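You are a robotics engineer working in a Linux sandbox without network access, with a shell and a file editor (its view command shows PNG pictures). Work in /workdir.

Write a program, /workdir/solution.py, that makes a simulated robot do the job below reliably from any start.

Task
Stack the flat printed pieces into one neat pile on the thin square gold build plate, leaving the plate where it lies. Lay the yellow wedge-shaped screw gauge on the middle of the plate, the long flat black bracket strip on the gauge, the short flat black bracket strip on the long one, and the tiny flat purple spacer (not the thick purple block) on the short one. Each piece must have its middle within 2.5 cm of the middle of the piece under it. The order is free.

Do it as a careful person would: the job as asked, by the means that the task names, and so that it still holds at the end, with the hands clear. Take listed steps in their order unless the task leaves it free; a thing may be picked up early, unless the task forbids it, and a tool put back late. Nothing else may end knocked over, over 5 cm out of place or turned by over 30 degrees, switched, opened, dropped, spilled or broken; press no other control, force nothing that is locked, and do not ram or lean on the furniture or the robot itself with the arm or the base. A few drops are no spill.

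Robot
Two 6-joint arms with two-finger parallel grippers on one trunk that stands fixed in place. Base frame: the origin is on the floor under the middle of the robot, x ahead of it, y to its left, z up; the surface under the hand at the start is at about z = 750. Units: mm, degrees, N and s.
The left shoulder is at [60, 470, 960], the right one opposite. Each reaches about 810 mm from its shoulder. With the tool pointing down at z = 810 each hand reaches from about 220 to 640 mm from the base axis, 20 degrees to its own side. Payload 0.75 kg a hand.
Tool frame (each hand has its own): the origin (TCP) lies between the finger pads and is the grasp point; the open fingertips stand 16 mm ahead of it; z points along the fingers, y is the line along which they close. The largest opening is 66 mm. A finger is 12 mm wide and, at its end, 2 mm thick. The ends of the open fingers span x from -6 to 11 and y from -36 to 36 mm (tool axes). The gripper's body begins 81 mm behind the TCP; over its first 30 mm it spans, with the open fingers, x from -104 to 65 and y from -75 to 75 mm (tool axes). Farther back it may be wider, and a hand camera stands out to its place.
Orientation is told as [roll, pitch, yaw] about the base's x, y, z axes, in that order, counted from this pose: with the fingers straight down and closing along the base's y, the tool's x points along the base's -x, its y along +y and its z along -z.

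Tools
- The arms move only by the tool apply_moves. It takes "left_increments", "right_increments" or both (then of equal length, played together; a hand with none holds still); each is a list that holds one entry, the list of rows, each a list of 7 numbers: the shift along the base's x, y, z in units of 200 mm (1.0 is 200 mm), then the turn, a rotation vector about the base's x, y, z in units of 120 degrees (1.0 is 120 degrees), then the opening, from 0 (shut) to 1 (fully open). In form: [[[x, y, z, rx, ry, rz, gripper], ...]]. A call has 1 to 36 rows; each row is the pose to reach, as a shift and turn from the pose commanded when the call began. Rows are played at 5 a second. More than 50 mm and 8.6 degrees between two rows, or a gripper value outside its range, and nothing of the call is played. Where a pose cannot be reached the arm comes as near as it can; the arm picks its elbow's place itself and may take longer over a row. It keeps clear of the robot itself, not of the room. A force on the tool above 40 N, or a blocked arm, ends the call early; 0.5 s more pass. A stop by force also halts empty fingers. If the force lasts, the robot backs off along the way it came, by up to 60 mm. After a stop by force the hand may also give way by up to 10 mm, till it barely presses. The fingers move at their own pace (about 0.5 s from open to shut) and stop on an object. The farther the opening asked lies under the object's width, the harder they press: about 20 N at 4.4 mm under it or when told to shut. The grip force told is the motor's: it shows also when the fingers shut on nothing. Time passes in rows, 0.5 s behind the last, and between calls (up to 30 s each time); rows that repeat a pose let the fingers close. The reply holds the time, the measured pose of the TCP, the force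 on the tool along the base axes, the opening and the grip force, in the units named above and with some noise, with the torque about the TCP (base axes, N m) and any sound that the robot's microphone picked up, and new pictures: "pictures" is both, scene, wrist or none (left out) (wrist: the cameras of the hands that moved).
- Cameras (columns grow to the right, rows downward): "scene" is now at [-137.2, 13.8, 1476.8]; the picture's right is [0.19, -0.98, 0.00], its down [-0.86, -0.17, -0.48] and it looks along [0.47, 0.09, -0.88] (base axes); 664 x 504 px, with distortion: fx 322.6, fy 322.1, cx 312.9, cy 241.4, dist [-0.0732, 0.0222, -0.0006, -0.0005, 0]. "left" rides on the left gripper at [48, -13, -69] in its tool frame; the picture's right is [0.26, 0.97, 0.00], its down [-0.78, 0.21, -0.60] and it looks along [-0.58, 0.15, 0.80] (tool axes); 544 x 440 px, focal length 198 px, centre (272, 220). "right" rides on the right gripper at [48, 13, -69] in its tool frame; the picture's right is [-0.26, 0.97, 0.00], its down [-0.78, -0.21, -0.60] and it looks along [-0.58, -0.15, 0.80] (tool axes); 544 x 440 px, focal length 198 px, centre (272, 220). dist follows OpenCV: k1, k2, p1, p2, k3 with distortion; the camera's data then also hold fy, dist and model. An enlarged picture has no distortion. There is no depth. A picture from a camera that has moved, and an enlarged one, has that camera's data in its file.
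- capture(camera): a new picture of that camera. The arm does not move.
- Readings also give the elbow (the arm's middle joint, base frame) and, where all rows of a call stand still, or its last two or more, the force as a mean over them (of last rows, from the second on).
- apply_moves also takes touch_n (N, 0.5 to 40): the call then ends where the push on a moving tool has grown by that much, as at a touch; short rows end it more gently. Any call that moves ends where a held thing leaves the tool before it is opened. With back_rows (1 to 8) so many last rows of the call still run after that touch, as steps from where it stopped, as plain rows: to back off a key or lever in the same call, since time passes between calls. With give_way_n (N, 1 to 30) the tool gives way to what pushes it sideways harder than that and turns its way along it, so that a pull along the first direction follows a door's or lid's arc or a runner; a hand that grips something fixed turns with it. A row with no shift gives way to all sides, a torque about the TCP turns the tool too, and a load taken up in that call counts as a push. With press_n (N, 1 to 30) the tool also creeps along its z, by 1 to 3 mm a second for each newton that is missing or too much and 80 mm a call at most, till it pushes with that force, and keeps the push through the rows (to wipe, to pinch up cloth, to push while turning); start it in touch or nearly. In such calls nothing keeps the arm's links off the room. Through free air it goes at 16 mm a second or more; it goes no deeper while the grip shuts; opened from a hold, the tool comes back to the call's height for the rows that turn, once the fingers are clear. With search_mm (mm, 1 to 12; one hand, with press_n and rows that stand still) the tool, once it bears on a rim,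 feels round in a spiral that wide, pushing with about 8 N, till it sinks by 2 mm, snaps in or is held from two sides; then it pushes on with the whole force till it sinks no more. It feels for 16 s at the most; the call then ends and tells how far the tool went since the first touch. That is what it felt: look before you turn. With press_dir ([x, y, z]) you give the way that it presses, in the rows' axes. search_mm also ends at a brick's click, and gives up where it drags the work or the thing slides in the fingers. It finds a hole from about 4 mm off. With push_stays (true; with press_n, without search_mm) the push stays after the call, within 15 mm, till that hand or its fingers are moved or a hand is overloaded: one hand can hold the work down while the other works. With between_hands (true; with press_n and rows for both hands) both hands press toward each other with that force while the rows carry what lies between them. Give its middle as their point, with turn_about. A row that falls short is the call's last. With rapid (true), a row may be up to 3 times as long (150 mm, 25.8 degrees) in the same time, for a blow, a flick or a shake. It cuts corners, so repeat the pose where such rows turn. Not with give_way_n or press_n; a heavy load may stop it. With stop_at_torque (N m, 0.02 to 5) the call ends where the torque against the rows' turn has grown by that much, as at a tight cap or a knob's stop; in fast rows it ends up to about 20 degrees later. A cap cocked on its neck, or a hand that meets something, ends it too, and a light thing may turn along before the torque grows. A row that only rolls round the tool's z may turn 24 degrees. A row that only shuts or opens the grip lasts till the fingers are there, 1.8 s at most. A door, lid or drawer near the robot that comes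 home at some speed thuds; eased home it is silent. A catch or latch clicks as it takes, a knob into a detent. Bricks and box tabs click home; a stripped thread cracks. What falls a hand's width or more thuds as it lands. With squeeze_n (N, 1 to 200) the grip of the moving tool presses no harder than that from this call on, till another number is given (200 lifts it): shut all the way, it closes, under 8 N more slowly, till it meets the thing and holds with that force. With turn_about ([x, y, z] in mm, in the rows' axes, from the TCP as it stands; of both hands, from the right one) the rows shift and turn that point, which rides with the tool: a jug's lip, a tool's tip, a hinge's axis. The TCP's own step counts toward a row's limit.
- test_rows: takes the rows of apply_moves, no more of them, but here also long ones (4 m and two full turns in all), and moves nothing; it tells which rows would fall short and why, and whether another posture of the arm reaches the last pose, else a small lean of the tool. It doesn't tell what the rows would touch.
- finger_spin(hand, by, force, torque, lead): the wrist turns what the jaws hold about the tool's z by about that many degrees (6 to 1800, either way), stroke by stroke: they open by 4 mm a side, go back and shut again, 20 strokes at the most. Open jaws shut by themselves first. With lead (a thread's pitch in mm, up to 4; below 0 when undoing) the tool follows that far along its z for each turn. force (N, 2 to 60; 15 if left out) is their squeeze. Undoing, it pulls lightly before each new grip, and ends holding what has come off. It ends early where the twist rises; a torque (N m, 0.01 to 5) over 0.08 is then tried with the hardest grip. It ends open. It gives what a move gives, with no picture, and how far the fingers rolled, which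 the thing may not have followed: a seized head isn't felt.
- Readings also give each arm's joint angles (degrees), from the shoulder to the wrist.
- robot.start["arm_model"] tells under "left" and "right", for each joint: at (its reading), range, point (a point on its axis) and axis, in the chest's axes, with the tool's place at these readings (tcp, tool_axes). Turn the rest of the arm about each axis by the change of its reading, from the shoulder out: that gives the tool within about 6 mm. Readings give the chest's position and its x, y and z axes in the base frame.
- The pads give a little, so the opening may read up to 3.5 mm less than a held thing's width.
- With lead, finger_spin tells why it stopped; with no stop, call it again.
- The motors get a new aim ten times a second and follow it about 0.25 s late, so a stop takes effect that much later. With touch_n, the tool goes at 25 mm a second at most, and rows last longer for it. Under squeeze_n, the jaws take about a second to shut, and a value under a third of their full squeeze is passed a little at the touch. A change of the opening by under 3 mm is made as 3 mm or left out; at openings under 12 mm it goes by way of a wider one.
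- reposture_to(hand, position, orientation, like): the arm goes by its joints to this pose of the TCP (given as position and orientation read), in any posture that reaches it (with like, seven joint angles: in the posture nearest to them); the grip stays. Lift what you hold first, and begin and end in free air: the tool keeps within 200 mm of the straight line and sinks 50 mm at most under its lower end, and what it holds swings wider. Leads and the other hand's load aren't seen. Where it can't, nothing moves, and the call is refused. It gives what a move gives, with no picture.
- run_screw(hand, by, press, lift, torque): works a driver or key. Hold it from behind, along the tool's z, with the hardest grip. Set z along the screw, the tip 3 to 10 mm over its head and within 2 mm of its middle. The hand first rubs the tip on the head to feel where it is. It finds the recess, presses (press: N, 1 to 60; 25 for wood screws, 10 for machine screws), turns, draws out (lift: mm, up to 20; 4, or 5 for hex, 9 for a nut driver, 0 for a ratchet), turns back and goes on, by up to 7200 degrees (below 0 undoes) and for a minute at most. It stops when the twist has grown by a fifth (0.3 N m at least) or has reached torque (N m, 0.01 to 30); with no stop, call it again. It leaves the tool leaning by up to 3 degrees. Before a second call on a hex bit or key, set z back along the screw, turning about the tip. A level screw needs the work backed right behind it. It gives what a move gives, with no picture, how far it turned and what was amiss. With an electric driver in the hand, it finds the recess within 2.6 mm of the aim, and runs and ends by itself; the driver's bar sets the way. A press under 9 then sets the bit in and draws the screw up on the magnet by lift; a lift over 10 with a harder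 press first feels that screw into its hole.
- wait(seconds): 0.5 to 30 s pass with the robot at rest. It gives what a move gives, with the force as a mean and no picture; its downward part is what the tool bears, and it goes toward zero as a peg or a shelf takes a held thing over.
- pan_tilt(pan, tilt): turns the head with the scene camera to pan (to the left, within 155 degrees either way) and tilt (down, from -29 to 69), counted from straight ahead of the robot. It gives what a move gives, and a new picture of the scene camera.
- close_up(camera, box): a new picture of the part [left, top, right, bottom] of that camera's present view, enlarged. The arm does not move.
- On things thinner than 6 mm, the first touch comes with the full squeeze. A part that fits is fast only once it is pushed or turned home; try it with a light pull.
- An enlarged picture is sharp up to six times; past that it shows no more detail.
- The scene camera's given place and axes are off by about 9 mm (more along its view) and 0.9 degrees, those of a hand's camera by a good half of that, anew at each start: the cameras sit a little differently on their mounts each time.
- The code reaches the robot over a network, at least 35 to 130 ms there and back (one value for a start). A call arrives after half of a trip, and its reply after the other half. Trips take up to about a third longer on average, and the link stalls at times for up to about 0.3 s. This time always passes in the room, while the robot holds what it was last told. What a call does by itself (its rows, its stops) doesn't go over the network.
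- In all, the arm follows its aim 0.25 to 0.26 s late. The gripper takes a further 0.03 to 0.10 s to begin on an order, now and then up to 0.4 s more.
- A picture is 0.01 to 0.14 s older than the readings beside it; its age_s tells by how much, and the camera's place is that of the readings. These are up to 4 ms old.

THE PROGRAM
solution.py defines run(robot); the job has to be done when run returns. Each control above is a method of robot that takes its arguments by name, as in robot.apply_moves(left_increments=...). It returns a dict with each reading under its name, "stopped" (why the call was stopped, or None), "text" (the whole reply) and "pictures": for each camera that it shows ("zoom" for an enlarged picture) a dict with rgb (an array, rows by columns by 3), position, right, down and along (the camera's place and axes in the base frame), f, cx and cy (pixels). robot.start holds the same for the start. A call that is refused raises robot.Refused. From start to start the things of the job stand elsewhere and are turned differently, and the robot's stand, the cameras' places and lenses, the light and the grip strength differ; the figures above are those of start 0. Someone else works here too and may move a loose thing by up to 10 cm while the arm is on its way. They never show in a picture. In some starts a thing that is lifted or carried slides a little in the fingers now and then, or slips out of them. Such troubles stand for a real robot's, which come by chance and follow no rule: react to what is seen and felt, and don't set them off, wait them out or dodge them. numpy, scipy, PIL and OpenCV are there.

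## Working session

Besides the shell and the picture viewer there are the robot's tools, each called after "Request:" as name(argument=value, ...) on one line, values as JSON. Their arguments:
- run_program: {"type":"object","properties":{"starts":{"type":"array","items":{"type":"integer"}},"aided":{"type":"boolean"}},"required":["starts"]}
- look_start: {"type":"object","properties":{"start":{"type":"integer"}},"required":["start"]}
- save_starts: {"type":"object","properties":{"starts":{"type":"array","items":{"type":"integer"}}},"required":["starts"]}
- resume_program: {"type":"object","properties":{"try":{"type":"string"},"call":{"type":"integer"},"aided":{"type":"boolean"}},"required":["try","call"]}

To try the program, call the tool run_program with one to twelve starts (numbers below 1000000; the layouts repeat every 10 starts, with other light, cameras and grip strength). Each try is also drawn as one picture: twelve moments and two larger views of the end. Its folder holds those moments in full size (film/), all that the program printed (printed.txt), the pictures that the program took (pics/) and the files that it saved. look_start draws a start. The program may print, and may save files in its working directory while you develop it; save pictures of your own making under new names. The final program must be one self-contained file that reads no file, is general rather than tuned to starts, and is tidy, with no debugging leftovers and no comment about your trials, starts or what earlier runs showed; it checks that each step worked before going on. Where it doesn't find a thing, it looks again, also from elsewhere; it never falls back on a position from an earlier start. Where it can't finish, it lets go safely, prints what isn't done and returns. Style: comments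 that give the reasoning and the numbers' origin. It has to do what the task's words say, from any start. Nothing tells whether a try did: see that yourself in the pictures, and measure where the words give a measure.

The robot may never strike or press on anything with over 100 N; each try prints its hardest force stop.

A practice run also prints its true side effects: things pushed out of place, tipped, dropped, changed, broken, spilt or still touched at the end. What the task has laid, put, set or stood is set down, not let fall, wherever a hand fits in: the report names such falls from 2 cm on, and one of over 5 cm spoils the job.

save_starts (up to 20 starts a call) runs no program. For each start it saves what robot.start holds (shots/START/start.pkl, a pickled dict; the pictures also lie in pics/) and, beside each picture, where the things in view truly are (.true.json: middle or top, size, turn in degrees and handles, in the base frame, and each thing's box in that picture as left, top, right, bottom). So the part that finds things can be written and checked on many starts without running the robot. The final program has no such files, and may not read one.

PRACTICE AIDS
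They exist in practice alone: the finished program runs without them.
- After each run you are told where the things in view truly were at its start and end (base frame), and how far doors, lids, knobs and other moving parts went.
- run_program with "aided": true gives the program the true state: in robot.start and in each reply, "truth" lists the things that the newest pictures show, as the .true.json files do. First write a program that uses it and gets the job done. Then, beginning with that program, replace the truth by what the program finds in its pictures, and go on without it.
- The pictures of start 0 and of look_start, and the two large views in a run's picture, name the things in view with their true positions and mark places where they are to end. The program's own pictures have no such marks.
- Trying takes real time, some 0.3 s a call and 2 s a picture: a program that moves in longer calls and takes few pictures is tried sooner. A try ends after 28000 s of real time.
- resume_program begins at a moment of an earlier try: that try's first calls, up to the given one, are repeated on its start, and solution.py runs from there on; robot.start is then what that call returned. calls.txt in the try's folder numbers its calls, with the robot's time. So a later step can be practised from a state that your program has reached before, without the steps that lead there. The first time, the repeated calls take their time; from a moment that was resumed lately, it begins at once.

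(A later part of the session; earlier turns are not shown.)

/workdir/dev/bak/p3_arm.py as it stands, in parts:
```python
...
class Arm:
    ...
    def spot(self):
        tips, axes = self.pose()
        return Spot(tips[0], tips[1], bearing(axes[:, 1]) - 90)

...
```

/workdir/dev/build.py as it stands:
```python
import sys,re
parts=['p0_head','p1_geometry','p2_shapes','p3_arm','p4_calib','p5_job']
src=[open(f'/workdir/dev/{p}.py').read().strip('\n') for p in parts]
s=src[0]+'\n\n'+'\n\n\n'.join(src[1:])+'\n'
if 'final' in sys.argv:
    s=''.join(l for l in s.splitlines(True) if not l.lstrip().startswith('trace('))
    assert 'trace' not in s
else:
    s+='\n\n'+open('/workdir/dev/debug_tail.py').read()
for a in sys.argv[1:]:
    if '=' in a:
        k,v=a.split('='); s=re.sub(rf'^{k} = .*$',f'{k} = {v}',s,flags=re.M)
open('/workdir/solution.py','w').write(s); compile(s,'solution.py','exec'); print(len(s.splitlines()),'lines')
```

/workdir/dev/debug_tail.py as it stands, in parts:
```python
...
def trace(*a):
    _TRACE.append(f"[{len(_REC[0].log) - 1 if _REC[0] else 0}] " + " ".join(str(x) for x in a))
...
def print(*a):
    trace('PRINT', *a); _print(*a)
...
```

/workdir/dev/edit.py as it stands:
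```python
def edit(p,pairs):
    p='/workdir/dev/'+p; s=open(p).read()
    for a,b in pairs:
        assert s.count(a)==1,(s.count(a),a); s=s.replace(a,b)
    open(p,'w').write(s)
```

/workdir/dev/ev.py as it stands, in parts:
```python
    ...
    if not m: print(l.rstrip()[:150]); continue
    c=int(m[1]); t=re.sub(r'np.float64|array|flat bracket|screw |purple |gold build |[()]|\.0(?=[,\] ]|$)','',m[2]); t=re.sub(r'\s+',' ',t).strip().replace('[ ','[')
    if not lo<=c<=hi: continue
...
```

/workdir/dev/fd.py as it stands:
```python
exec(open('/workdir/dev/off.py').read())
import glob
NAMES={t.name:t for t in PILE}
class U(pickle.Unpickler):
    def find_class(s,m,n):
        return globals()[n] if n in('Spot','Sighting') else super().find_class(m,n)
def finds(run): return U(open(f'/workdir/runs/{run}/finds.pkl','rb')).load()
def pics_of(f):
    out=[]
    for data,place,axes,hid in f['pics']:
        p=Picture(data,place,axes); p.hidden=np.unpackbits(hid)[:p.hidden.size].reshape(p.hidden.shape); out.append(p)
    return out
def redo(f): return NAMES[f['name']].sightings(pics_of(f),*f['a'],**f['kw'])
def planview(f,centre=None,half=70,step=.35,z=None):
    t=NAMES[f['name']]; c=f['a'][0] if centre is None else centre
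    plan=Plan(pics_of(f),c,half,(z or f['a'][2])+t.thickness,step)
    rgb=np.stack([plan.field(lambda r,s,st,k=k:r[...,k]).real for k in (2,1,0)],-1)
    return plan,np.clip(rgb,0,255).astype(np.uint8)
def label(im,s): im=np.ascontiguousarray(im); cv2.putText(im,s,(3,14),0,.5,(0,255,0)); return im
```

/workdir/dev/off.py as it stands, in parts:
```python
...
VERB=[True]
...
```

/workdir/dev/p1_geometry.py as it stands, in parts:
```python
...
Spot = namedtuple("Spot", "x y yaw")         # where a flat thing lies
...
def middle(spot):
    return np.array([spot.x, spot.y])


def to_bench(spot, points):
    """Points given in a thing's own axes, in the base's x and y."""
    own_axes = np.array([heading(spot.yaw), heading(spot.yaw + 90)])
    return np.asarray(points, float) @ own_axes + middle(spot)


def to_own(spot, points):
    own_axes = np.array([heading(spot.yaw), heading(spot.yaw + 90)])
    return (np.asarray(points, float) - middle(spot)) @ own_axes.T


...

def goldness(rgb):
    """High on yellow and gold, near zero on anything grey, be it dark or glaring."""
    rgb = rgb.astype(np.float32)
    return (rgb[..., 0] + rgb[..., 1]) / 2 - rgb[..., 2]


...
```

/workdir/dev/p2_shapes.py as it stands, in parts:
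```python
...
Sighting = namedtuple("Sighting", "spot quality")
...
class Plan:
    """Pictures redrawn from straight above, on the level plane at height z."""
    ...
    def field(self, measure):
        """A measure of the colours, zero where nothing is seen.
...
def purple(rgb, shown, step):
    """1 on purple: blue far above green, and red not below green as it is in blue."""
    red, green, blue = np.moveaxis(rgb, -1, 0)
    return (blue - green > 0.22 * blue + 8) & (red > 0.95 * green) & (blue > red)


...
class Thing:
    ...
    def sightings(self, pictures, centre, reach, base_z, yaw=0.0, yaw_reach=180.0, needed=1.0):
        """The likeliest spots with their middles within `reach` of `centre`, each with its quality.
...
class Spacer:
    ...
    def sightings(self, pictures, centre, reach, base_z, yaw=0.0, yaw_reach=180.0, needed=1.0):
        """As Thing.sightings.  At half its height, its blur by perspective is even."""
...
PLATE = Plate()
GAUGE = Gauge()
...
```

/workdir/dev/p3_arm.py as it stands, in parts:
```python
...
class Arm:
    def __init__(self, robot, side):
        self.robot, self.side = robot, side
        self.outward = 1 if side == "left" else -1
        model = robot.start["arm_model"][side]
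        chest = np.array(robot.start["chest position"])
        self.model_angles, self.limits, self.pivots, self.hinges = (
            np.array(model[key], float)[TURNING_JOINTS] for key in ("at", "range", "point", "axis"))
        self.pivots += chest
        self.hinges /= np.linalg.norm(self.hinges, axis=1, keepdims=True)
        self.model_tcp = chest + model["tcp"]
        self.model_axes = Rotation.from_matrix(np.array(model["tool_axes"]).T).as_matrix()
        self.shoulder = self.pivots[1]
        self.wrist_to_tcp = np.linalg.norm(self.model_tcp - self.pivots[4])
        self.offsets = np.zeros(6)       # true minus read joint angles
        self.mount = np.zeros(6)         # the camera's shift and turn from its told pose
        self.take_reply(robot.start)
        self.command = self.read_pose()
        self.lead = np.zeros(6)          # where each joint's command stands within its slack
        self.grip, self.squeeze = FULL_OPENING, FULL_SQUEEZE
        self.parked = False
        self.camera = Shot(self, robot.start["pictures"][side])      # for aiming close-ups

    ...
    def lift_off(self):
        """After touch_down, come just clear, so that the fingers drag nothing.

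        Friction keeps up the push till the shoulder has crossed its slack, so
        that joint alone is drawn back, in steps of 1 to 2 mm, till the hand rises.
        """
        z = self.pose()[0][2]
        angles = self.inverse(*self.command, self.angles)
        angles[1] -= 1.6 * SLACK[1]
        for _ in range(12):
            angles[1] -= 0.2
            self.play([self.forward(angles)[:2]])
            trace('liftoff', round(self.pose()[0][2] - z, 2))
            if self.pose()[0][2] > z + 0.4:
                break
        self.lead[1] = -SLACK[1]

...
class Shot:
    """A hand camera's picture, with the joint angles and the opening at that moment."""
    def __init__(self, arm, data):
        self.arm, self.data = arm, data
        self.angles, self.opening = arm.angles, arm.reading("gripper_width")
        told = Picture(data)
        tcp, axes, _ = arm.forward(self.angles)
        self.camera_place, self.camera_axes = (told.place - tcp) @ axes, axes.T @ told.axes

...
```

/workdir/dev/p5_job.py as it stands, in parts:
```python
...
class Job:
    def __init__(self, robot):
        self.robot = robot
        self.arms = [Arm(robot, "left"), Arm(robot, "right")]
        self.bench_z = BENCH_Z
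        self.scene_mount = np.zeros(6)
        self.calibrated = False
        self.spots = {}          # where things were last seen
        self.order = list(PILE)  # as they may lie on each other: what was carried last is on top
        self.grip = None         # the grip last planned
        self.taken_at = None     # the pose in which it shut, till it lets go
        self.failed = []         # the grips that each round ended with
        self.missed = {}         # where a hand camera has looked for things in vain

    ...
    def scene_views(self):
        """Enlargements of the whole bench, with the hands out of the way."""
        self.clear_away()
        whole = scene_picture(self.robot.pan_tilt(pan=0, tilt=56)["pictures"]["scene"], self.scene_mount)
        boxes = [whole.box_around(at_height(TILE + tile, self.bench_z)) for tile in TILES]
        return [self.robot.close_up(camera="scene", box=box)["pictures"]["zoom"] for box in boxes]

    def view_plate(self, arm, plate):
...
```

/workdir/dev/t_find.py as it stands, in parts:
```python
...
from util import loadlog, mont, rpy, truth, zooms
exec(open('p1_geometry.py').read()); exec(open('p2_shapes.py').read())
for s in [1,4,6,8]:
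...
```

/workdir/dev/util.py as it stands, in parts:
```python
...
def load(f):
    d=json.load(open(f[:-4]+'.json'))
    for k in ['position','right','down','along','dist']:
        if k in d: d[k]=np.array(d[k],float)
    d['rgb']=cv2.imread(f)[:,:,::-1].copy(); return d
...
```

```bash
cd /workdir; cat > dev/squirt.py <<'E'
import glob,re,sys,numpy as np,ast
out=[]
for d in sorted(glob.glob('/workdir/runs/0*')):
    run=d.split('/')[-1]
    if run[:3]<sys.argv[1]: continue
    try: L=open(d+'/trace.txt').read().splitlines()
    except: continue
    T={}; st=None; held=None; hist=[]
    for l in L:
        m=re.match(r'\[(\d+)\]\s+TRUTH (.*?) (\[.*?\]) (\S+) (\S+) (\[.*\])',l)
        if m: T[m[2].split()[0] if m[2][0] in 'ls' and 'bracket' in m[2] else m[2].split()[-1]]=(np.array(ast.literal_eval(m[3])),ast.literal_eval(m[6])); continue
        m=re.match(r'\[(\d+)\] grip (\w+) (\w+)',l)
        if m: held={'screw':'gauge','purple':'spacer'}.get(m[2],m[2])
        if re.match(r'\[\d+\] ready',l): st=dict(T); hist=[]; call=l.split()[0]
        m=re.match(r'\[\d+\] touch \w+ \[([^\]]*)\] (\S+) \[([^\]]*)\]',l)
        if m and st: hist.append((float(m[1].split()[2]),float(m[3].split(',')[2]),dict(T)))
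        if re.match(r'\[\d+\] shut',l): st=None
        if st and re.match(r'\[\d+\] eased \[',l): ez=l[l.index('eased')+6:].split(']')[0][1:].split(); Te=dict(T)
        if st and re.match(r'\[\d+\] again',l):
            low=[k for k in ('gauge','long','short') if k!=held and k in T and k in st and np.linalg.norm(st[k][0][:2]-T[held][0][:2])<25]
            def sh(A): return [int(round(np.linalg.norm(A[k][0][:2]-st[k][0][:2]))) for k in low]
            out.append((run,call,held,low,sh(hist[-1][2]),sh(T),int(round(np.linalg.norm(T[held][0][:2]-Te[held][0][:2]))),[h[:2] for h in hist],ez)); st=None
for k in ('gauge','long','short','spacer'):
    r=[o for o in out if o[2]==k]; print(k,len(r),'lower shift max hist',np.bincount([max(o[5]+[0]) for o in r]),'own shift at release',np.bincount([o[6] for o in r]))
for o in out:
    if max(o[5]+[0,o[6]])>=3: print(*o)
E
python3 dev/squirt.py 014
```

```text
gauge 34 lower shift max hist [34] own shift at release [25  9]
long 47 lower shift max hist [24 20  0  0  2  0  1] own shift at release [27 11  0  0  0  0  0  0  0  0  0  0  0  0  0  0  1  0  0  1  0  0  0  0
  0  0  0  0  0  0  0  0  0  0  0  0  1  0  0  0  0  0  0  1  0  0  0  0
  0  0  0  0  0  0  0  0  0  0  0  0  0  0  0  0  0  0  0  0  0  0  0  2
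  0  0  2  0  0  0  0  0  0  0  0  0  0  0  0  0  0  0  0  0  0  0  0  0
  0  0  0  1]
short 30 lower shift max hist [13 14  1  1  1] own shift at release [16  7  0  2  0  0  0  0  0  0  0  0  0  0  0  0  0  0  0  0  0  0  0  0
  0  0  0  0  0  0  0  0  0  0  0  0  0  0  0  0  0  0  0  0  0  0  0  0
  0  0  0  0  0  0  0  0  0  0  0  0  0  0  0  0  0  0  0  0  0  0  0  0
  0  0  0  0  0  0  0  0  0  0  0  0  0  0  0  0  0  0  0  0  0  0  0  0
  0  0  0  0  0  0  0  0  0  0  0  0  0  0  0  0  0  0  0  0  0  0  0  0
  0  0  0  0  0  0  0  0  0  0  0  0  0  0  0  0  0  0  0  0  0  0  0  0
  0  0  0  0  0  0  0  0  0  0  0  0  0  0  0  0  0  0  0  0  0  0  0  0
  0  0  0  0  0  0  0  0  0  0  0  0  0  0  0  0  0  0  0  0  0  0  0  0
  0  0  0  0  0  0  0  0  0  0  0  0  0  0  0  0  0  0  0  0  0  0  0  0
  0  0  0  0  0  0  0  0  0  0  0  0  0  0  0  0  0  0  0  0  0  0  0  0
  0  0  0  0  0  0  0  0  0  0  0  0  0  0  0  0  0  0  0  3  0  0  1  0
  0  0  0  0  0  0  0  0  0  1]
spacer 29 lower shift max hist [11 15  3] own shift at release [19  6  2  0  1  0  0  0  0  0  0  0  0  0  0  0  0  0  0  0  0  0  0  0
  0  0  0  0  0  0  0  0  0  0  0  0  0  0  0  0  0  0  0  0  0  0  0  0
  0  0  0  0  0  0  0  0  0  0  0  0  0  0  0  0  0  0  0  0  0  0  0  0
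  0  0  0  0  0  0  0  0  0  0  0  0  0  0  0  0  0  0  0  0  0  0  0  0
  0  0  0  0  0  0  0  0  0  0  0  0  0  0  0  0  0  0  0  0  0  0  0  0
  0  0  0  0  0  0  0  0  0  0  0  0  0  0  0  0  0  0  0  0  0  0  0  0
  0  0  0  0  0  0  0  0  0  0  0  0  0  0  0  0  0  0  0  0  0  0  0  0
  0  0  0  0  0  0  0  0  0  0  0  0  0  0  0  0  0  0  0  0  0  0  0  0
  0  0  0  0  0  0  0  0  0  0  0  0  0  0  0  0  0  0  0  0  0  0  0  0
  0  0  0  0  0  0  0  0  0  0  0  0  0  0  0  0  0  0  0  0  0  0  0  0
  0  0  0  0  0  0  0  0  0  0  0  0  0  0  0  0  0  0  0  0  0  0  0  0
  0  0  0  0  0  1]
017_start33 [267] long ['gauge'] [0] [6] 16 [(1.7, 4.1), (0.4, 4.6), (0.3, 6.7), (0.2, 7.7)] ['-1.', '-0.4', '-1.2']
017_start33 [296] long [] [] [] 36 [(4.4, 4.6), (3.1, 4.4), (1.5, 4.8), (1.1, 5.0), (0.3, 3.8), (-0.4, 6.0), (-0.5, 7.6)] ['-1.', '-0.4', '-1.2']
017_start33 [450] spacer [] [] [] 269 [(3.9, 4.7), (2.8, 5.1), (0.8, 4.1), (-0.2, 4.2), (-0.2, 4.7), (-0.6, 5.3), (-0.6, 7.2), (-0.7, 8.7)] ['0.', '-0.1', '1.3']
017_start36 [188] long ['gauge'] [0] [4] 71 [(2.3, 4.4), (2.3, 4.6), (0.4, 4.8), (-0.0, 4.4), (-1.6, 4.6), (-1.8, 5.1), (-2.1, 6.5), (-2.2, 7.6), (-2.5, 7.7)] ['0.4', '2.4', '1.6']
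017_start36 [222] long ['gauge'] [0] [4] 71 [(2.1, 4.5), (-0.1, 4.8), (-0.8, 5.0), (-1.4, 5.2), (-2.2, 6.4), (-2.4, 7.1), (-2.5, 10.2)] ['0.4', '2.4', '1.6']
017_start36 [253] long [] [] [] 74 [(5.1, 4.3), (4.8, 3.9), (2.7, 5.2), (2.7, 4.2), (2.3, 4.4), (1.7, 5.6), (1.5, 8.4)] ['0.4', '2.4', '1.6']
017_start36 [398] short [] [] [] 259 [(2.3, 4.1), (1.6, 5.7), (-0.0, 4.9), (-1.1, 5.2), (-1.3, 6.0), (-1.4, 8.3)] ['-0.1', '-0.7', '0.1']
017_start36 [429] short ['long'] [0] [0] 259 [(4.3, 5.0), (3.1, 5.1), (1.8, 5.1), (0.8, 4.5), (-0.5, 5.1), (-1.4, 6.1), (-1.5, 7.5), (-1.6, 9.2)] ['-0.1', '-0.7', '0.1']
017_start36 [462] short [] [] [] 259 [(4.0, 4.5), (3.9, 4.3), (1.7, 4.3), (1.4, 5.5), (1.2, 5.0), (-0.5, 4.4), (-0.6, 6.4), (-0.6, 7.5)] ['-0.1', '-0.7', '0.1']
017_start36 [496] short [] [] [] 262 [(2.2, 4.8), (1.7, 3.8), (0.1, 4.3), (-1.3, 4.7), (-1.7, 6.4), (-1.8, 6.3), (-1.8, 9.9)] ['-0.1', '-0.7', '0.1']
017_start36 [539] short [] [] [] 273 [(1.0, 3.2), (0.0, 4.1), (-0.1, 3.3), (-1.0, 5.6), (-1.1, 5.8), (-1.1, 6.6), (-1.2, 8.0)] ['-0.1', '-0.7', '0.1']
017_start38 [166] long [] [] [] 99 [(5.0, 4.9), (3.1, 5.5), (2.5, 5.4), (0.8, 5.6), (0.2, 4.3), (-0.7, 6.6), (-0.9, 7.5), (-0.9, 8.3)] ['1.', '1.4', '0.5']
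019_start35 [439] spacer ['gauge', 'short'] [0, 1] [0, 1] 4 [(0.2, 3.6), (-1.0, 4.1), (-1.2, 4.5), (-2.3, 5.2), (-3.4, 5.5), (-3.7, 4.3), (-3.8, 8.0), (-3.8, 8.8)] ['0.2', '-0.5', '-2.9']
019_start36 [128] long [] [] [] 43 [(5.7, 5.2), (3.6, 4.8), (2.7, 4.5), (1.4, 5.6), (0.7, 5.8), (-0.9, 4.7), (-1.3, 7.5), (-1.3, 9.3)] ['0.4', '0.1', '1.7']
019_start36 [165] long [] [] [] 74 [(1.7, 4.8), (1.5, 4.6), (0.8, 4.3), (-0.3, 6.8), (-0.3, 8.1)] ['0.4', '0.1', '1.7']
020_start36 [18] long [] [] [] 19 [(4.9, 4.4), (4.2, 5.5), (3.8, 5.4), (3.4, 6.2), (1.2, 5.5), (0.0, 5.1), (-1.1, 4.9), (-1.6, 6.8), (-1.6, 10.0)] ['0.6', '0.8', '-0.4']
022_start43 [170] short ['gauge', 'long'] [1, 1] [0, 3] 3 [(1.1, 3.2), (0.4, 4.9), (-0.6, 4.9), (-0.6, 7.8), (-0.6, 7.1), (-0.9, 9.2)] ['0.8', '0.2', '-0.4']
022_start45 [180] short ['gauge', 'long'] [0, 0] [1, 4] 3 [(2.1, 3.4), (1.9, 4.4), (1.6, 4.0), (-0.8, 6.8), (-0.8, 6.2), (-0.9, 7.9)] ['-0.9', '1.5', '-0.4']
```

```bash
cd /workdir; awk -F'[][]' '$2>=186 && $2<=199' runs/022_start45/trace.txt | grep -v "best" | cut -c1-150; echo; awk -F'[][]' '$2>=176 && $2<=184' runs/022_start43/trace.txt | grep -v "best" | cut -c1-150
```

```text
[186]    TRUTH short flat bracket [362.0, 0.0, 758.0] 3.0 0 [756.0, 759.0]
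[186] touch left [ 0.2  0.3 -0.9] 0.09 [1.0, -3.1, 7.9] [-0.3 -0.1  0.1]
[188] liftoff 0.01
[189]    TRUTH long flat bracket [361.0, 0.0, 755.0] 3.0 0 [754.0, 756.0]
[189]    TRUTH short flat bracket [362.0, 0.0, 758.0] 3.0 0 [757.0, 759.0]
[189] liftoff 0.11
[190]    TRUTH long flat bracket [360.0, 0.0, 755.0] 3.0 0 [754.0, 756.0]
[190]    TRUTH short flat bracket [362.0, 1.0, 758.0] 2.0 0 [756.0, 759.0]
[190] liftoff 0.01
[191]    TRUTH long flat bracket [360.0, 0.0, 755.0] 3.0 0 [754.0, 757.0]
[191]    TRUTH short flat bracket [361.0, 1.0, 758.0] 2.0 0 [757.0, 759.0]
[191] liftoff 0.49
[191] eased [-0.9  1.5 -0.4] 12.5
[192]    TRUTH screw gauge [359.0, -9.0, 753.0] 174.0 0 [751.0, 754.0]
[192]    TRUTH gold build plate [352.0, -1.0, 751.0] -87.0 0 [750.0, 751.0]
[192]    TRUTH long flat bracket [360.0, 4.0, 755.0] 2.0 0 [754.0, 757.0]
[192]    TRUTH short flat bracket [362.0, -2.0, 758.0] 0.0 0 [757.0, 759.0]
[192] opened [367.3   0.7 755.3]
[193]    J l 4 want [-0.   -1.41 -0.25  0.    1.66 -0.  ] got [-0.01 -1.2  -0.69  0.09  1.95 -0.05] trail [-0.04  2.86  0.59 -0.01 -0.07 -0.15]
[194]    J l 2 want [ 0.06 -2.01 -2.05 -0.01  4.24  0.38] got [-0.02 -1.95 -2.    0.06  4.46  0.35] trail [-0.15  2.91  0.63  0.05  0.14 -0.37]
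[195] again short flat bracket 15 [367.6  -1.1   2.4] 755.5 -> [369.2  -3.3   0.1]
[195] grip purple spacer right [0. 0. 0.] [10.   0.   0.   1.2  0.1] None
[196]    J l 2 want [ 0.   -2.55 -2.96 -0.    5.52  0.01] got [-0.03 -2.37 -3.31  0.    5.68 -0.04] trail [-0.18  3.09  0.28  0.05  0.31 -0.42]
[197]    J l 18 want [-40.28 -69.61  72.1   -0.09  -2.79 -42.69] got [-40.71 -71.66  72.12   0.06  -2.87 -42.8 ] trail [-0.37  1.05 -0.15  0.19  0.23 
[199]    J r 13 want [ 27.47  48.53 -29.75  -0.92 -18.18  21.43] got [ 27.17  50.84 -29.    -0.56 -18.84  21.41] trail [-0.31  0.03  1.17  0.13 -0.58 

[176]    TRUTH long flat bracket [290.0, -2.0, 755.0] -15.0 0 [754.0, 756.0]
[176]    TRUTH short flat bracket [291.0, -1.0, 758.0] -14.0 0 [756.0, 759.0]
[176] touch left [ 0.3  0.4 -0.9] 0.3 [-0.9, -0.1, 9.2] [ 0.3  0.2 -0.1]
[178]    TRUTH short flat bracket [291.0, -1.0, 758.0] -14.0 0 [757.0, 759.0]
[178] liftoff 0.2
[179]    TRUTH screw gauge [295.0, 2.0, 753.0] -24.0 0 [751.0, 754.0]
[179]    TRUTH short flat bracket [292.0, -1.0, 758.0] -14.0 0 [757.0, 759.0]
[179] liftoff 0.51
[179] eased [ 0.8  0.2 -0.4] 12.5
[180]    TRUTH long flat bracket [289.0, -4.0, 755.0] -15.0 0 [754.0, 757.0]
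[180]    TRUTH short flat bracket [291.0, -4.0, 758.0] -15.0 0 [757.0, 759.0]
[180] opened [291.7   2.8 756.1]
[181]    J l 4 want [ 0.   -1.54 -0.21 -0.    1.74  0.  ] got [-0.04 -0.9  -0.45  0.01  2.06 -0.08] trail [ 0.05  3.07  0.21  0.    0.46 -0.12]
[182]    J l 2 want [ 0.13 -3.53 -0.51  0.03  3.08  0.26] got [ 0.15 -3.52 -0.21 -0.01  2.57  0.41] trail [-0.11  3.08  0.52 -0.05 -0.04 -0.14]
[183] again short flat bracket 15 [291.2   1.9 -13.2] 756.1 -> [292.9  -1.3 -14.6]
[183] grip purple spacer right [0. 0. 0.] [ 10.    0.    0.    7.1 -14.6] None
[184]    J l 2 want [ 0.   -3.24 -2.23 -0.    5.47 -0.  ] got [-0.04 -3.33 -2.09  0.04  5.4   0.31] trail [-0.15  2.99  0.66 -0.01 -0.11  0.17]
```

```bash
cd /workdir/dev; cat evg.py | head -40; python3 build.py >/dev/null; python3 evg.py spacer | tail -15; python3 - <<'E'
from edit import edit
edit('p3_arm.py',[
('''        that joint alone is drawn back, in steps of 1 to 2 mm, till the hand rises.
''','''        that joint alone is drawn back, in steps of 1 to 2 mm, till the hand has
        risen by the millimetre that fingertips and pieces give under the push.
'''),
('''> z + 0.4:''','''> z + 0.9:'''),
])
edit('p2_shapes.py',[
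('''    """1 on purple: blue far above green, and red not below green as it is in blue."""
    red, green, blue = np.moveaxis(rgb, -1, 0)
    return (blue - green > 0.22 * blue + 8) & (red > 0.95 * green) & (blue > red)
''','''    """1 on purple: blue far above green, and red not far below green.

    Red's lead over green is 0 to 0.3 of blue's on the spacer, by the camera's
    colour cast, and -0.5 on blue things.
    """
    red, green, blue = np.moveaxis(rgb, -1, 0)
    return (blue - green > 0.25 * blue + 8) & (red - green > -0.22 * (blue - green)) & (blue > red)
'''),
])
E
python3 build.py; python3 evg.py spacer | tail -15
```

```text
exec(open('/workdir/dev/fd.py').read())
VERB[0]=False
from multiprocessing import Pool
name=sys.argv[1]; T={'gauge':GAUGE,'plate':PLATE,'long':LONG,'short':SHORT,'spacer':SPACER}[name]
if len(sys.argv)>2: exec(open(sys.argv[2]).read())
def one(run):
    out=[]; seen=set()
    for f in finds(run):
        if f['name']!=T.name or T.name not in f['truth']: continue
        wide=np.max(f['a'][1])>60
        if wide and len(f['pics'])>1: continue
        tr=f['truth'][T.name]
        key=(len(f['pics']),np.max(f['a'][1]),tuple(np.round(f['pics'][0][1]/10)),tuple(np.round(f['pics'][0][2].ravel(),1)),tuple(np.round(np.array(f['a'][0])/10)),str([np.round(np.array(v[0])/10) for v in f['truth'].values()]))
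        if key in seen: continue
        seen.add(key)
        r=redo(f)
        if not r: out.append((0,False,run[:3]+run[9:],f['call'],len(f['pics']),np.max(f['a'][1]),np.linalg.norm(np.array(f['a'][0])-tr[0][:2]),0)); continue
        b=max(r,key=lambda s:s.quality); c=to_bench(b.spot,(0,7.5 if T is GAUGE else 0))
        d=np.linalg.norm(c-tr[0][:2]); ok=d<(30 if wide else 16) and abs(wrap(b.spot.yaw-tr[1],90 if T is PLATE else 360 if T is GAUGE else 180))<10
        out.append((round(b.quality,2),ok,run[:3]+run[9:],f['call'],len(f['pics']),np.max(f['a'][1]),round(np.linalg.norm(np.array(f['a'][0])-tr[0][:2])),round(d)))
    return out
runs=[r.split('/')[-1] for r in sorted(glob.glob('/workdir/runs/0*')) if int(r.split('/')[-1][:3])>=14 and glob.glob(r+'/finds.pkl')]
with Pool(2) as p: res=sum(p.map(one,runs,1),[])
fmt=lambda r:f"{r[0]:.2f} {r[2]}:{r[3]} n{r[4]} r{r[5]:.0f} from{r[6]:.0f} d{r[7]}"
Tr=sorted([r for r in res if r[1]]); Fa=sorted([r for r in res if not r[1]],reverse=True)
print(len(Tr),'true; pct',np.percentile([r[0] for r in Tr],[5,25,50])); print(' | '.join(map(fmt,Tr[:14])))
print(len(Fa),'false'); print(' | '.join(map(fmt,Fa[:8])))
print('missed though near',' | '.join(fmt(r) for r in Fa if r[6]<r[5]+4)[:900])
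270 true; pct [0.86 0.9  0.95]
0.82 02148:233 n6 r12 from7 d7 | 0.84 01936:627 n6 r12 from5 d6 | 0.84 02148:41 n6 r10 from7 d7 | 0.85 01525:41 n6 r12 from5 d5 | 0.85 01525:235 n6 r12 from6 d6 | 0.85 01638:160 n6 r12 from4 d4 | 0.85 01638:243 n6 r12 from4 d4 | 0.85 01638:324 n6 r12 from12 d7 | 0.85 01838:266 n6 r12 from5 d5 | 0.85 02249:233 n6 r12 from5 d4 | 0.86 0149:232 n6 r12 from6 d4 | 0.86 01638:41 n6 r12 from4 d4 | 0.86 01638:80 n6 r12 from4 d4 | 0.86 01738:41 n6 r10 from4 d4
5 false
0.00 02243:206 n1 r25 from4 d0 | 0.00 02243:203 n1 r12 from4 d0 | 0.00 02243:201 n1 r25 from4 d0 | 0.00 02243:188 n1 r25 from5 d0 | 0.00 01935:406 n1 r12 from19 d0
missed though near 0.00 02243:206 n1 r25 from4 d0 | 0.00 02243:203 n1 r12 from4 d0 | 0.00 02243:201 n1 r25 from4 d0 | 0.00 02243:188 n1 r25 from5 d0
1620 lines
274 true; pct [0.86 0.9  0.96]
0.83 02148:233 n6 r12 from7 d7 | 0.84 02148:41 n6 r10 from7 d7 | 0.85 01638:324 n6 r12 from12 d7 | 0.85 01936:627 n6 r12 from5 d6 | 0.85 02249:233 n6 r12 from5 d4 | 0.86 01525:41 n6 r12 from5 d5 | 0.86 01525:235 n6 r12 from6 d6 | 0.86 01638:41 n6 r12 from4 d4 | 0.86 01638:80 n6 r12 from4 d4 | 0.86 01638:160 n6 r12 from4 d4 | 0.86 01638:243 n6 r12 from4 d4 | 0.86 01738:41 n6 r10 from4 d4 | 0.86 01738:75 n6 r12 from4 d4 | 0.86 01738:157 n6 r12 from4 d4
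1 false
0.00 01935:406 n1 r12 from19 d0
missed though near 
```

```bash
cd /workdir/dev; cat > wide.py <<'E'
exec(open('/workdir/dev/fd.py').read())
VERB[0]=False
from multiprocessing import Pool
def one(run):
    for f in finds(run):
        if f['name']=='purple spacer' and np.max(f['a'][1])>60 and len(f['pics'])>1:
            tr=f['truth']['purple spacer'][0][:2]
            return run[-7:],[(np.round(s.spot[:2]).tolist(),round(s.quality,2)) for s in redo(f) if np.linalg.norm(middle(s.spot)-tr)>15], len(redo(f))
runs=[r.split('/')[-1] for r in sorted(glob.glob('/workdir/runs/0*')) if int(r.split('/')[-1][:3]) in (14,15,19,21,22) and glob.glob(r+'/finds.pkl')]
with Pool(2) as p: print([r for r in p.map(one,runs,1) if r and (r[1] or r[2]!=1)], len(runs))
E
python3 wide.py; nproc; for t in plate gauge long short; do echo == $t; python3 evg.py $t | cut -c1-420; done
```

```text
[] 23
2
== plate
287 true; pct [0.54 0.75 0.86]
0.44 01838:29 n1 r150 from8 d6 | 0.45 01838:56 n1 r150 from10 d6 | 0.47 01633:14 n1 r150 from15 d8 | 0.47 01733:14 n1 r150 from15 d8 | 0.47 01838:83 n1 r150 from13 d8 | 0.48 01638:29 n1 r150 from2 d8 | 0.48 01738:29 n1 r150 from2 d8 | 0.48 02256:29 n1 r150 from13 d14 | 0.51 01838:14 n1 r150 from12 d8 | 0.52 01633:29 n1 r150 from8 d11 | 0.52 01733:29 n1 r150 from8 d11 | 0.52 01738:14 n1 r150 from12 d2 | 0.52 02244:229
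3 false
0.54 02148:14 n1 r150 from18 d75 | 0.52 01936:189 n6 r12 from35 d18 | 0.49 01422:29 n1 r150 from10 d31
missed though near 0.54 02148:14 n1 r150 from18 d75 | 0.49 01422:29 n1 r150 from10 d31
== gauge
535 true; pct [0.63 0.75 0.83]
0.26 01636:616 n6 r12 from10 d13 | 0.47 01835:240 n1 r25 from6 d11 | 0.48 01936:155 n6 r12 from26 d15 | 0.50 01631:228 n6 r12 from10 d11 | 0.50 01631:241 n6 r12 from18 d10 | 0.50 01831:239 n6 r12 from8 d11 | 0.54 01831:294 n6 r12 from16 d9 | 0.56 01838:131 n6 r10 from17 d15 | 0.56 01838:131 n6 r10 from20 d12 | 0.57 01736:106 n6 r10 from17 d13 | 0.57 01736:106 n6 r10 from21 d12 | 0.57 01738:41 n6 r10 from22 d14 | 0.57
77 false
0.75 01935:41 n6 r10 from18 d17 | 0.73 01935:612 n1 r8 from14 d17 | 0.71 01937:41 n6 r10 from26 d16 | 0.60 01736:73 n6 r10 from24 d18 | 0.58 01935:76 n6 r10 from29 d22 | 0.33 02245:249 n6 r12 from10 d13 | 0.27 01636:640 n1 r100 from76 d111 | 0.26 01831:294 n6 r10 from179 d186
missed though near 0.33 02245:249 n6 r12 from10 d13 | 0.27 01636:640 n1 r100 from76 d111 | 0.26 01636:675 n1 r100 from76 d111
== long
421 true; pct [0.35 0.58 0.68]
0.00 01633:120 n1 r100 from73 d5 | 0.00 01633:155 n1 r100 from73 d5 | 0.00 01633:260 n1 r100 from73 d5 | 0.00 01633:274 n1 r100 from67 d5 | 0.00 01633:309 n1 r100 from67 d5 | 0.00 01633:449 n1 r100 from67 d5 | 0.19 01836:158 n6 r12 from1 d9 | 0.20 01731:182 n6 r12 from24 d11 | 0.20 01932:41 n6 r10 from14 d2 | 0.21 01736:562 n6 r12 from15 d3 | 0.22 01836:400 n1 r10 from7 d9 | 0.24 01836:400 n1 r100 from68 d7 | 0.26 01
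873 false
0.37 01935:110 n6 r10 from140 d140 | 0.32 01836:227 n1 r100 from335 d385 | 0.30 02245:41 n6 r10 from12 d13 | 0.30 01936:111 n6 r10 from254 d254 | 0.30 01631:370 n1 r100 from542 d566 | 0.30 01631:368 n1 r100 from530 d552 | 0.28 01936:189 n6 r10 from264 d264 | 0.28 01935:110 n6 r10 from144 d144
missed though near 0.30 02245:41 n6 r10 from12 d13 | 0.18 01633:134 n1 r100 from67 d174 | 0.11 01836:283 n1 r10 from7 d13 | 0.00 01836:205 n1 r10 from4 d4 | 0.00 01836:166 n1 r100 from68 d54
== short
338 true; pct [0.48 0.62 0.81]
0.00 01736:420 n6 r12 from23 d11 | 0.24 01936:492 n1 r10 from11 d6 | 0.42 01936:492 n1 r100 from58 d6 | 0.42 01937:356 n1 r8 from6 d5 | 0.43 01733:405 n1 r15 from3 d5 | 0.43 01736:488 n1 r25 from3 d2 | 0.44 01936:490 n6 r10 from7 d5 | 0.44 01937:394 n1 r8 from6 d5 | 0.45 01936:573 n6 r12 from4 d4 | 0.46 02256:201 n6 r10 from7 d3 | 0.47 01423:163 n1 r15 from6 d4 | 0.47 01736:424 n1 r12 from2 d2 | 0.47 01936:492 n1 r10
984 false
0.62 01731:154 n1 r12 from40 d40 | 0.53 01731:152 n1 r25 from40 d40 | 0.52 01731:150 n6 r10 from39 d40 | 0.46 01935:495 n6 r12 from10 d18 | 0.45 01733:213 n6 r10 from51 d50 | 0.38 01935:462 n6 r12 from19 d12 | 0.37 01935:641 n6 r10 from504 d504 | 0.37 01935:250 n6 r10 from499 d499
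missed though near 0.46 01935:495 n6 r12 from10 d18 | 0.36 01935:556 n1 r100 from90 d42 | 0.23 01935:643 n1 r100 from90 d105 | 0.17 01731:182 n6 r12 from14 d14 | 0.00 01935:562 n1 r10 from9 d11 | 0.00 01935:562 n1 r10 from4 d11 | 0.00 01631:467 n1 r100 from34 d50
```

```bash
cd /workdir/dev; cat > pert.py <<'E'
exec(open('/workdir/dev/fd.py').read())
VERB[0]=False
from multiprocessing import Pool
from collections import Counter
rng=np.random.default_rng(0)
P={'none':lambda x:x,'cool':lambda x:x*[.87,1,1.12],'warm':lambda x:x*[1.12,1,.87],'green':lambda x:x*[.92,1.06,.92],'bright':lambda x:x*1.45,'dark':lambda x:x*.55,'blur':lambda x:cv2.GaussianBlur(x,(0,0),1.6),'noise':lambda x:x+rng.normal(0,7,x.shape)}
def one(run):
    out=[]
    for f in finds(run):
        T=NAMES[f['name']]
        if not f['r'] or (np.max(f['a'][1])>60 and T is not PLATE): continue
        b0=max(f['r'],key=lambda s:s[1])
        if b0[1]<T.sure: continue
        for k,p in P.items():
            pics=pics_of(f)
            for q in pics: q.rgb=np.clip(p(q.rgb.astype(np.float32)),0,255).astype(np.uint8)
            r=T.sightings(pics,*f['a'],**f['kw']); b=max(r,key=lambda s:s.quality,default=None)
            lim=0.25 if np.max(f['a'][1])==150 else T.sure
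            st='miss' if not b or b.quality<lim else 'wrong' if np.linalg.norm(middle(b.spot)-b0[0][:2])>(3 if T is not PLATE else 15) else 'ok'
            out.append((k,T.name[:6],'scene' if len(pics)>1 else 'hand',st,run[-2:],f['call']))
    return out
runs=[r.split('/')[-1] for r in sorted(glob.glob('/workdir/runs/0*')) if r.split('/')[-1][:3] in sys.argv[1:]]
with Pool(2) as p: res=sum(p.map(one,runs,1),[])
print(len(res)//len(P),'finds')
for k in P:
    c={}
    for r in res:
        if r[0]==k and r[3]!='ok': c.setdefault(r[1:4],[]).append(f'{r[4]}:{r[5]}')
    print(k,{' '.join(a):(len(b),b[:4]) for a,b in c.items()})
E
timeout 570 python3 pert.py 021 022
```

```text
438 finds
none {}
cool {'gold b hand wrong': (1, ['48:14']), 'screw  hand wrong': (3, ['48:113', '40:106', '47:110']), 'gold b scene miss': (7, ['43:11', '43:41', '43:199', '43:257']), 'gold b hand miss': (3, ['43:29', '44:63', '45:81']), 'long f hand miss': (3, ['43:92', '43:94', '43:135']), 'screw  hand miss': (1, ['43:112']), 'short  hand miss': (1, ['43:226']), 'screw  scene miss': (3, ['44:41', '44:41', '44:229'])}
warm {'gold b hand miss': (4, ['36:14', '36:63', '56:14', '56:29']), 'gold b scene miss': (11, ['36:41', '36:229', '42:11', '47:11']), 'screw  hand wrong': (5, ['36:43', '42:110', '43:112', '44:109']), 'screw  scene miss': (18, ['47:41', '47:41', '47:41', '47:41']), 'screw  scene wrong': (2, ['56:41', '56:41'])}
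green {'screw  hand wrong': (3, ['48:113', '40:106', '47:110']), 'screw  hand miss': (1, ['43:112']), 'screw  scene wrong': (1, ['56:73']), 'screw  scene miss': (1, ['56:73'])}
bright {'screw  scene miss': (1, ['44:229']), 'screw  hand miss': (2, ['45:126', '56:45'])}
dark {'gold b hand wrong': (1, ['48:14']), 'screw  scene miss': (1, ['44:229']), 'gold b scene miss': (1, ['44:229'])}
blur {'long f hand miss': (3, ['36:126', '42:157', '47:156']), 'screw  hand wrong': (2, ['42:110', '43:112']), 'screw  scene miss': (1, ['44:229']), 'screw  scene wrong': (2, ['47:41', '56:73']), 'short  scene miss': (1, ['56:201'])}
noise {}
```

```bash
cd /workdir/dev; cat > wb.py <<'E'
exec(open('fd.py').read())
def cast(rgb,p=50):
    px=rgb.reshape(-1,3).astype(float); m=px.mean(1); px=px[(m>np.percentile(m,p))&(px.max(1)<250)]
    c=np.median(px/px.mean(1,keepdims=True),axis=0); return c/c[1]
R=[]; seen=set()
for d in sorted(glob.glob('/workdir/runs/0*')):
    run=d.split('/')[-1]
    if run[:3]<'014' or run[:3] in('016','020') or run[9:] in seen: continue
    seen.add(run[9:])
    log=pickle.load(open(d+'/log.pkl','rb')); F=finds(run)
    C={p:{k:cast(v['rgb'],p) for k,v in log[0][2]['pictures'].items()} for p in (0,50)}
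    done=set()
    for f in F:
        pics=pics_of(f); cam='scene' if len(pics)>1 else log[f['call']][1].get('camera')
        if f['name']=='gold build plate' and (cam,'p') not in done and f['r'] and f['call']>11:
            b=max(f['r'],key=lambda s:s[1])[0]; plan=Plan(pics,b[:2],130,751,2.0)
            rgb=np.stack([plan.field(lambda r,s,st,k=k:r[...,k]).real for k in range(3)],-1)
            g=np.stack(np.meshgrid(np.arange(130),np.arange(130)),-1)*2.0+plan.origin; o=np.abs(to_own(Spot(*b),g)).max(-1)
            pl=np.median(rgb[(o<80)&plan.seen],0); be=np.median(rgb[(o>112)&plan.seen],0); done.add((cam,'p'))
            R.append((cam=='scene',run[9:],cam,pl,be,C[0][cam],C[50][cam]))
sh=lambda c:goldness(np.array(c))/(np.array(c)[...,:2].mean(-1)+25)
for sc in (True,False):
    r=[x for x in R if x[0]==sc]; pl=np.array([x[3] for x in r]); be=np.array([x[4] for x in r])
    for nm,g in (('raw',1),('p0',np.array([x[5] for x in r])),('p50',np.array([x[6] for x in r]))):
        a,b=pl/g,be/g
        print('scene' if sc else 'hand',len(r),nm,'plate share',np.percentile(sh(a),[0,10,50,100]).round(2),'r/g',np.percentile(a[:,0]/a[:,1],[0,50,100]).round(2),'bench share',np.percentile(sh(b),[0,50,90,100]).round(2),'r/g',np.percentile(b[:,0]/b[:,1],[0,50,100]).round(2))
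    print('casts',np.percentile(np.array([x[6] for x in r]),[0,50,100],axis=0).round(2).tolist())
E
python3 wb.py
```

```text
Traceback (most recent call last):
  File "/workdir/dev/wb.py", line 16, in <module>
    b=max(f['r'],key=lambda s:s[1])[0]; plan=Plan(pics,b[:2],130,751,2.0)
      ~~~^^^^^^^^^^^^^^^^^^^^^^^^^^
  File "/workdir/dev/wb.py", line 16, in <lambda>
    b=max(f['r'],key=lambda s:s[1])[0]; plan=Plan(pics,b[:2],130,751,2.0)
                              ~^^^
IndexError: invalid index to scalar variable.
```

```bash
cd /workdir/dev; sed -i "s/b=max(f\['r'\],key=lambda s:s\[1\])\[0\]; plan/b=tuple(max(redo(f),key=lambda s:s[1])[0]); plan/" wb.py; python3 wb.py
```

```text
scene 24 raw plate share [0.34 0.4  0.44 0.51] r/g [1.06 1.19 1.26] bench share [-0.03  0.07  0.12  0.14] r/g [0.98 1.1  1.17]
scene 24 p0 plate share [0.32 0.38 0.44 0.48] r/g [1.04 1.16 1.23] bench share [0.03 0.05 0.06 0.08] r/g [1.01 1.05 1.13]
scene 24 p50 plate share [0.33 0.4  0.45 0.47] r/g [1.05 1.18 1.27] bench share [0.02 0.06 0.08 0.08] r/g [0.99 1.07 1.17]
casts [[0.91, 1.0, 0.93], [1.01, 1.0, 0.99], [1.09, 1.0, 1.09]]
hand 48 raw plate share [0.38 0.45 0.49 0.54] r/g [1.03 1.27 1.36] bench share [-0.09  0.07  0.13  0.2 ] r/g [0.8  1.09 1.27]
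hand 48 p0 plate share [0.43 0.45 0.48 0.51] r/g [1.18 1.26 1.33] bench share [0.   0.05 0.09 0.12] r/g [1.02 1.08 1.21]
hand 48 p50 plate share [0.42 0.45 0.48 0.5 ] r/g [1.14 1.28 1.36] bench share [-0.    0.05  0.08  0.12] r/g [0.97 1.08 1.2 ]
casts [[0.8, 1.0, 0.86], [1.0, 1.0, 0.96], [1.15, 1.0, 1.13]]
```

```bash
cd /workdir/dev; python3 - <<'E'
from edit import edit
edit('p1_geometry.py',[
('''def goldness(rgb):''','''def colour_cast(data):
    """The tint of a camera and the light: the median colour of a wide view, as the bench is grey."""
    pixels = data["rgb"].reshape(-1, 3) + 1.0
    return np.clip(np.median(pixels / pixels[:, 1:2], axis=0), 0.8, 1.2)


def balanced(data, cast):
    """A camera's picture with its cast taken out.  What is overexposed stays white."""
    rgb = data["rgb"]
    return {**data, "rgb": np.round(rgb / (cast + (1 - cast) * (rgb / 255) ** 4)).astype(np.uint8)}


def goldness(rgb):'''),
])
edit('p3_arm.py',[
('''        self.camera = Shot(''','''        self.cast = colour_cast(robot.start["pictures"][side])
        self.camera = Shot('''),
('''self.arm, self.data = arm, data''','''self.arm, self.data = arm, balanced(data, arm.cast)'''),
])
edit('p5_job.py',[
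('''        self.scene_mount = np.zeros(6)
''','''        self.scene_mount = np.zeros(6)
        self.scene_cast = colour_cast(robot.start["pictures"]["scene"])
'''),
('''        return [self.robot.close_up(camera="scene", box=box)["pictures"]["zoom"] for box in boxes]
''','''        return [balanced(self.robot.close_up(camera="scene", box=box)["pictures"]["zoom"], self.scene_cast)
                for box in boxes]
'''),
])
E
python3 build.py; cat > wb2.py <<'E'
exec(open('/workdir/dev/fd.py').read())
VERB[0]=False
from multiprocessing import Pool
def one(run):
    out=[]; log=pickle.load(open(f'/workdir/runs/{run}/log.pkl','rb')); C={k:colour_cast(v) for k,v in log[0][2]['pictures'].items()}
    for f in finds(run):
        T=NAMES[f['name']]
        if f['call']>270 or (np.max(f['a'][1])>60 and T is not PLATE): continue
        r0=redo(f)
        if not r0: continue
        b0=max(r0,key=lambda s:s[1]); pics=pics_of(f); cam='scene' if len(pics)>1 else log[f['call']][1].get('camera')
        for q in pics: q.rgb=balanced({'rgb':q.rgb},C[cam])['rgb']
        b=max(T.sightings(pics,*f['a'],**f['kw']),key=lambda s:s.quality,default=Sighting(Spot(0,0,0),0))
        tr=f['truth'].get(T.name); ok=lambda s:tr is not None and np.linalg.norm(to_bench(s.spot,(0,7.5 if T is GAUGE else 0))-tr[0][:2])<(17 if np.max(f['a'][1])<60 else 30)
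        out.append((T.name[:6],cam=='scene',ok(b0),ok(b),b0[1],b[1],run[-2:],f['call']))
    return out
runs=[r.split('/')[-1] for r in sorted(glob.glob('/workdir/runs/0*')) if r.split('/')[-1][:3] in ('015','019','021','022')]
with Pool(2) as p: res=sum(p.map(one,runs,1),[])
for k in sorted({r[:2] for r in res}):
    r=[x for x in res if x[:2]==k]
    print(k,len(r),'true before',np.percentile([x[4] for x in r if x[2]],[0,3,10,50]).round(2),sum(x[2] for x in r),'after',np.percentile([x[5] for x in r if x[3]],[0,3,10,50]).round(2),sum(x[3] for x in r),'false max',round(max([0]+[x[4] for x in r if not x[2]]),2),round(max([0]+[x[5] for x in r if not x[3]]),2),'worse',[(x[6],x[7],round(x[4],2),round(x[5],2)) for x in r if x[2] and x[5]<x[4]-.12][:5])
E
timeout 570 python3 wb2.py 2>&1 | sed 's/np.float64//g; s/np.float32//g'
```

```text
1635 lines
('gold b', False) 58 true before [0.48 0.56 0.6  0.83] 57 after [0.5  0.53 0.62 0.82] 58 false max 0.54 0 worse []
('gold b', True) 76 true before [0.52 0.59 0.68 0.9 ] 75 after [0.55 0.59 0.68 0.9 ] 75 false max 0.52 0.52 worse []
('long f', False) 116 true before [0.36 0.44 0.48 0.68] 90 after [0.36 0.44 0.48 0.68] 90 false max 0.18 0.19 worse []
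('long f', True) 207 true before [0.2  0.3  0.38 0.73] 70 after [0.2  0.3  0.39 0.73] 70 false max 0.37 0.37 worse []
('purple', False) 50 true before [0.87 0.91 0.95 0.98] 50 after [0.87 0.91 0.95 0.97] 50 false max 0 0 worse []
('purple', True) 57 true before [0.83 0.85 0.88 0.9 ] 57 after [0.83 0.85 0.88 0.91] 57 false max 0 0 worse []
('screw ', False) 86 true before [0.65 0.7  0.77 0.83] 82 after [0.65 0.7  0.76 0.84] 82 false max 0 0 worse []
('screw ', True) 230 true before [0.33 0.63 0.69 0.84] 209 after [0.33 0.63 0.69 0.85] 209 false max 0.58 0.57 worse []
('short ', False) 76 true before [0.49 0.5  0.55 0.82] 75 after [0.49 0.5  0.55 0.82] 75 false max 0.17 0.17 worse []
('short ', True) 198 true before [0.15 0.47 0.57 0.83] 58 after [0.15 0.47 0.57 0.83] 58 false max 0.37 0.42 worse []
```

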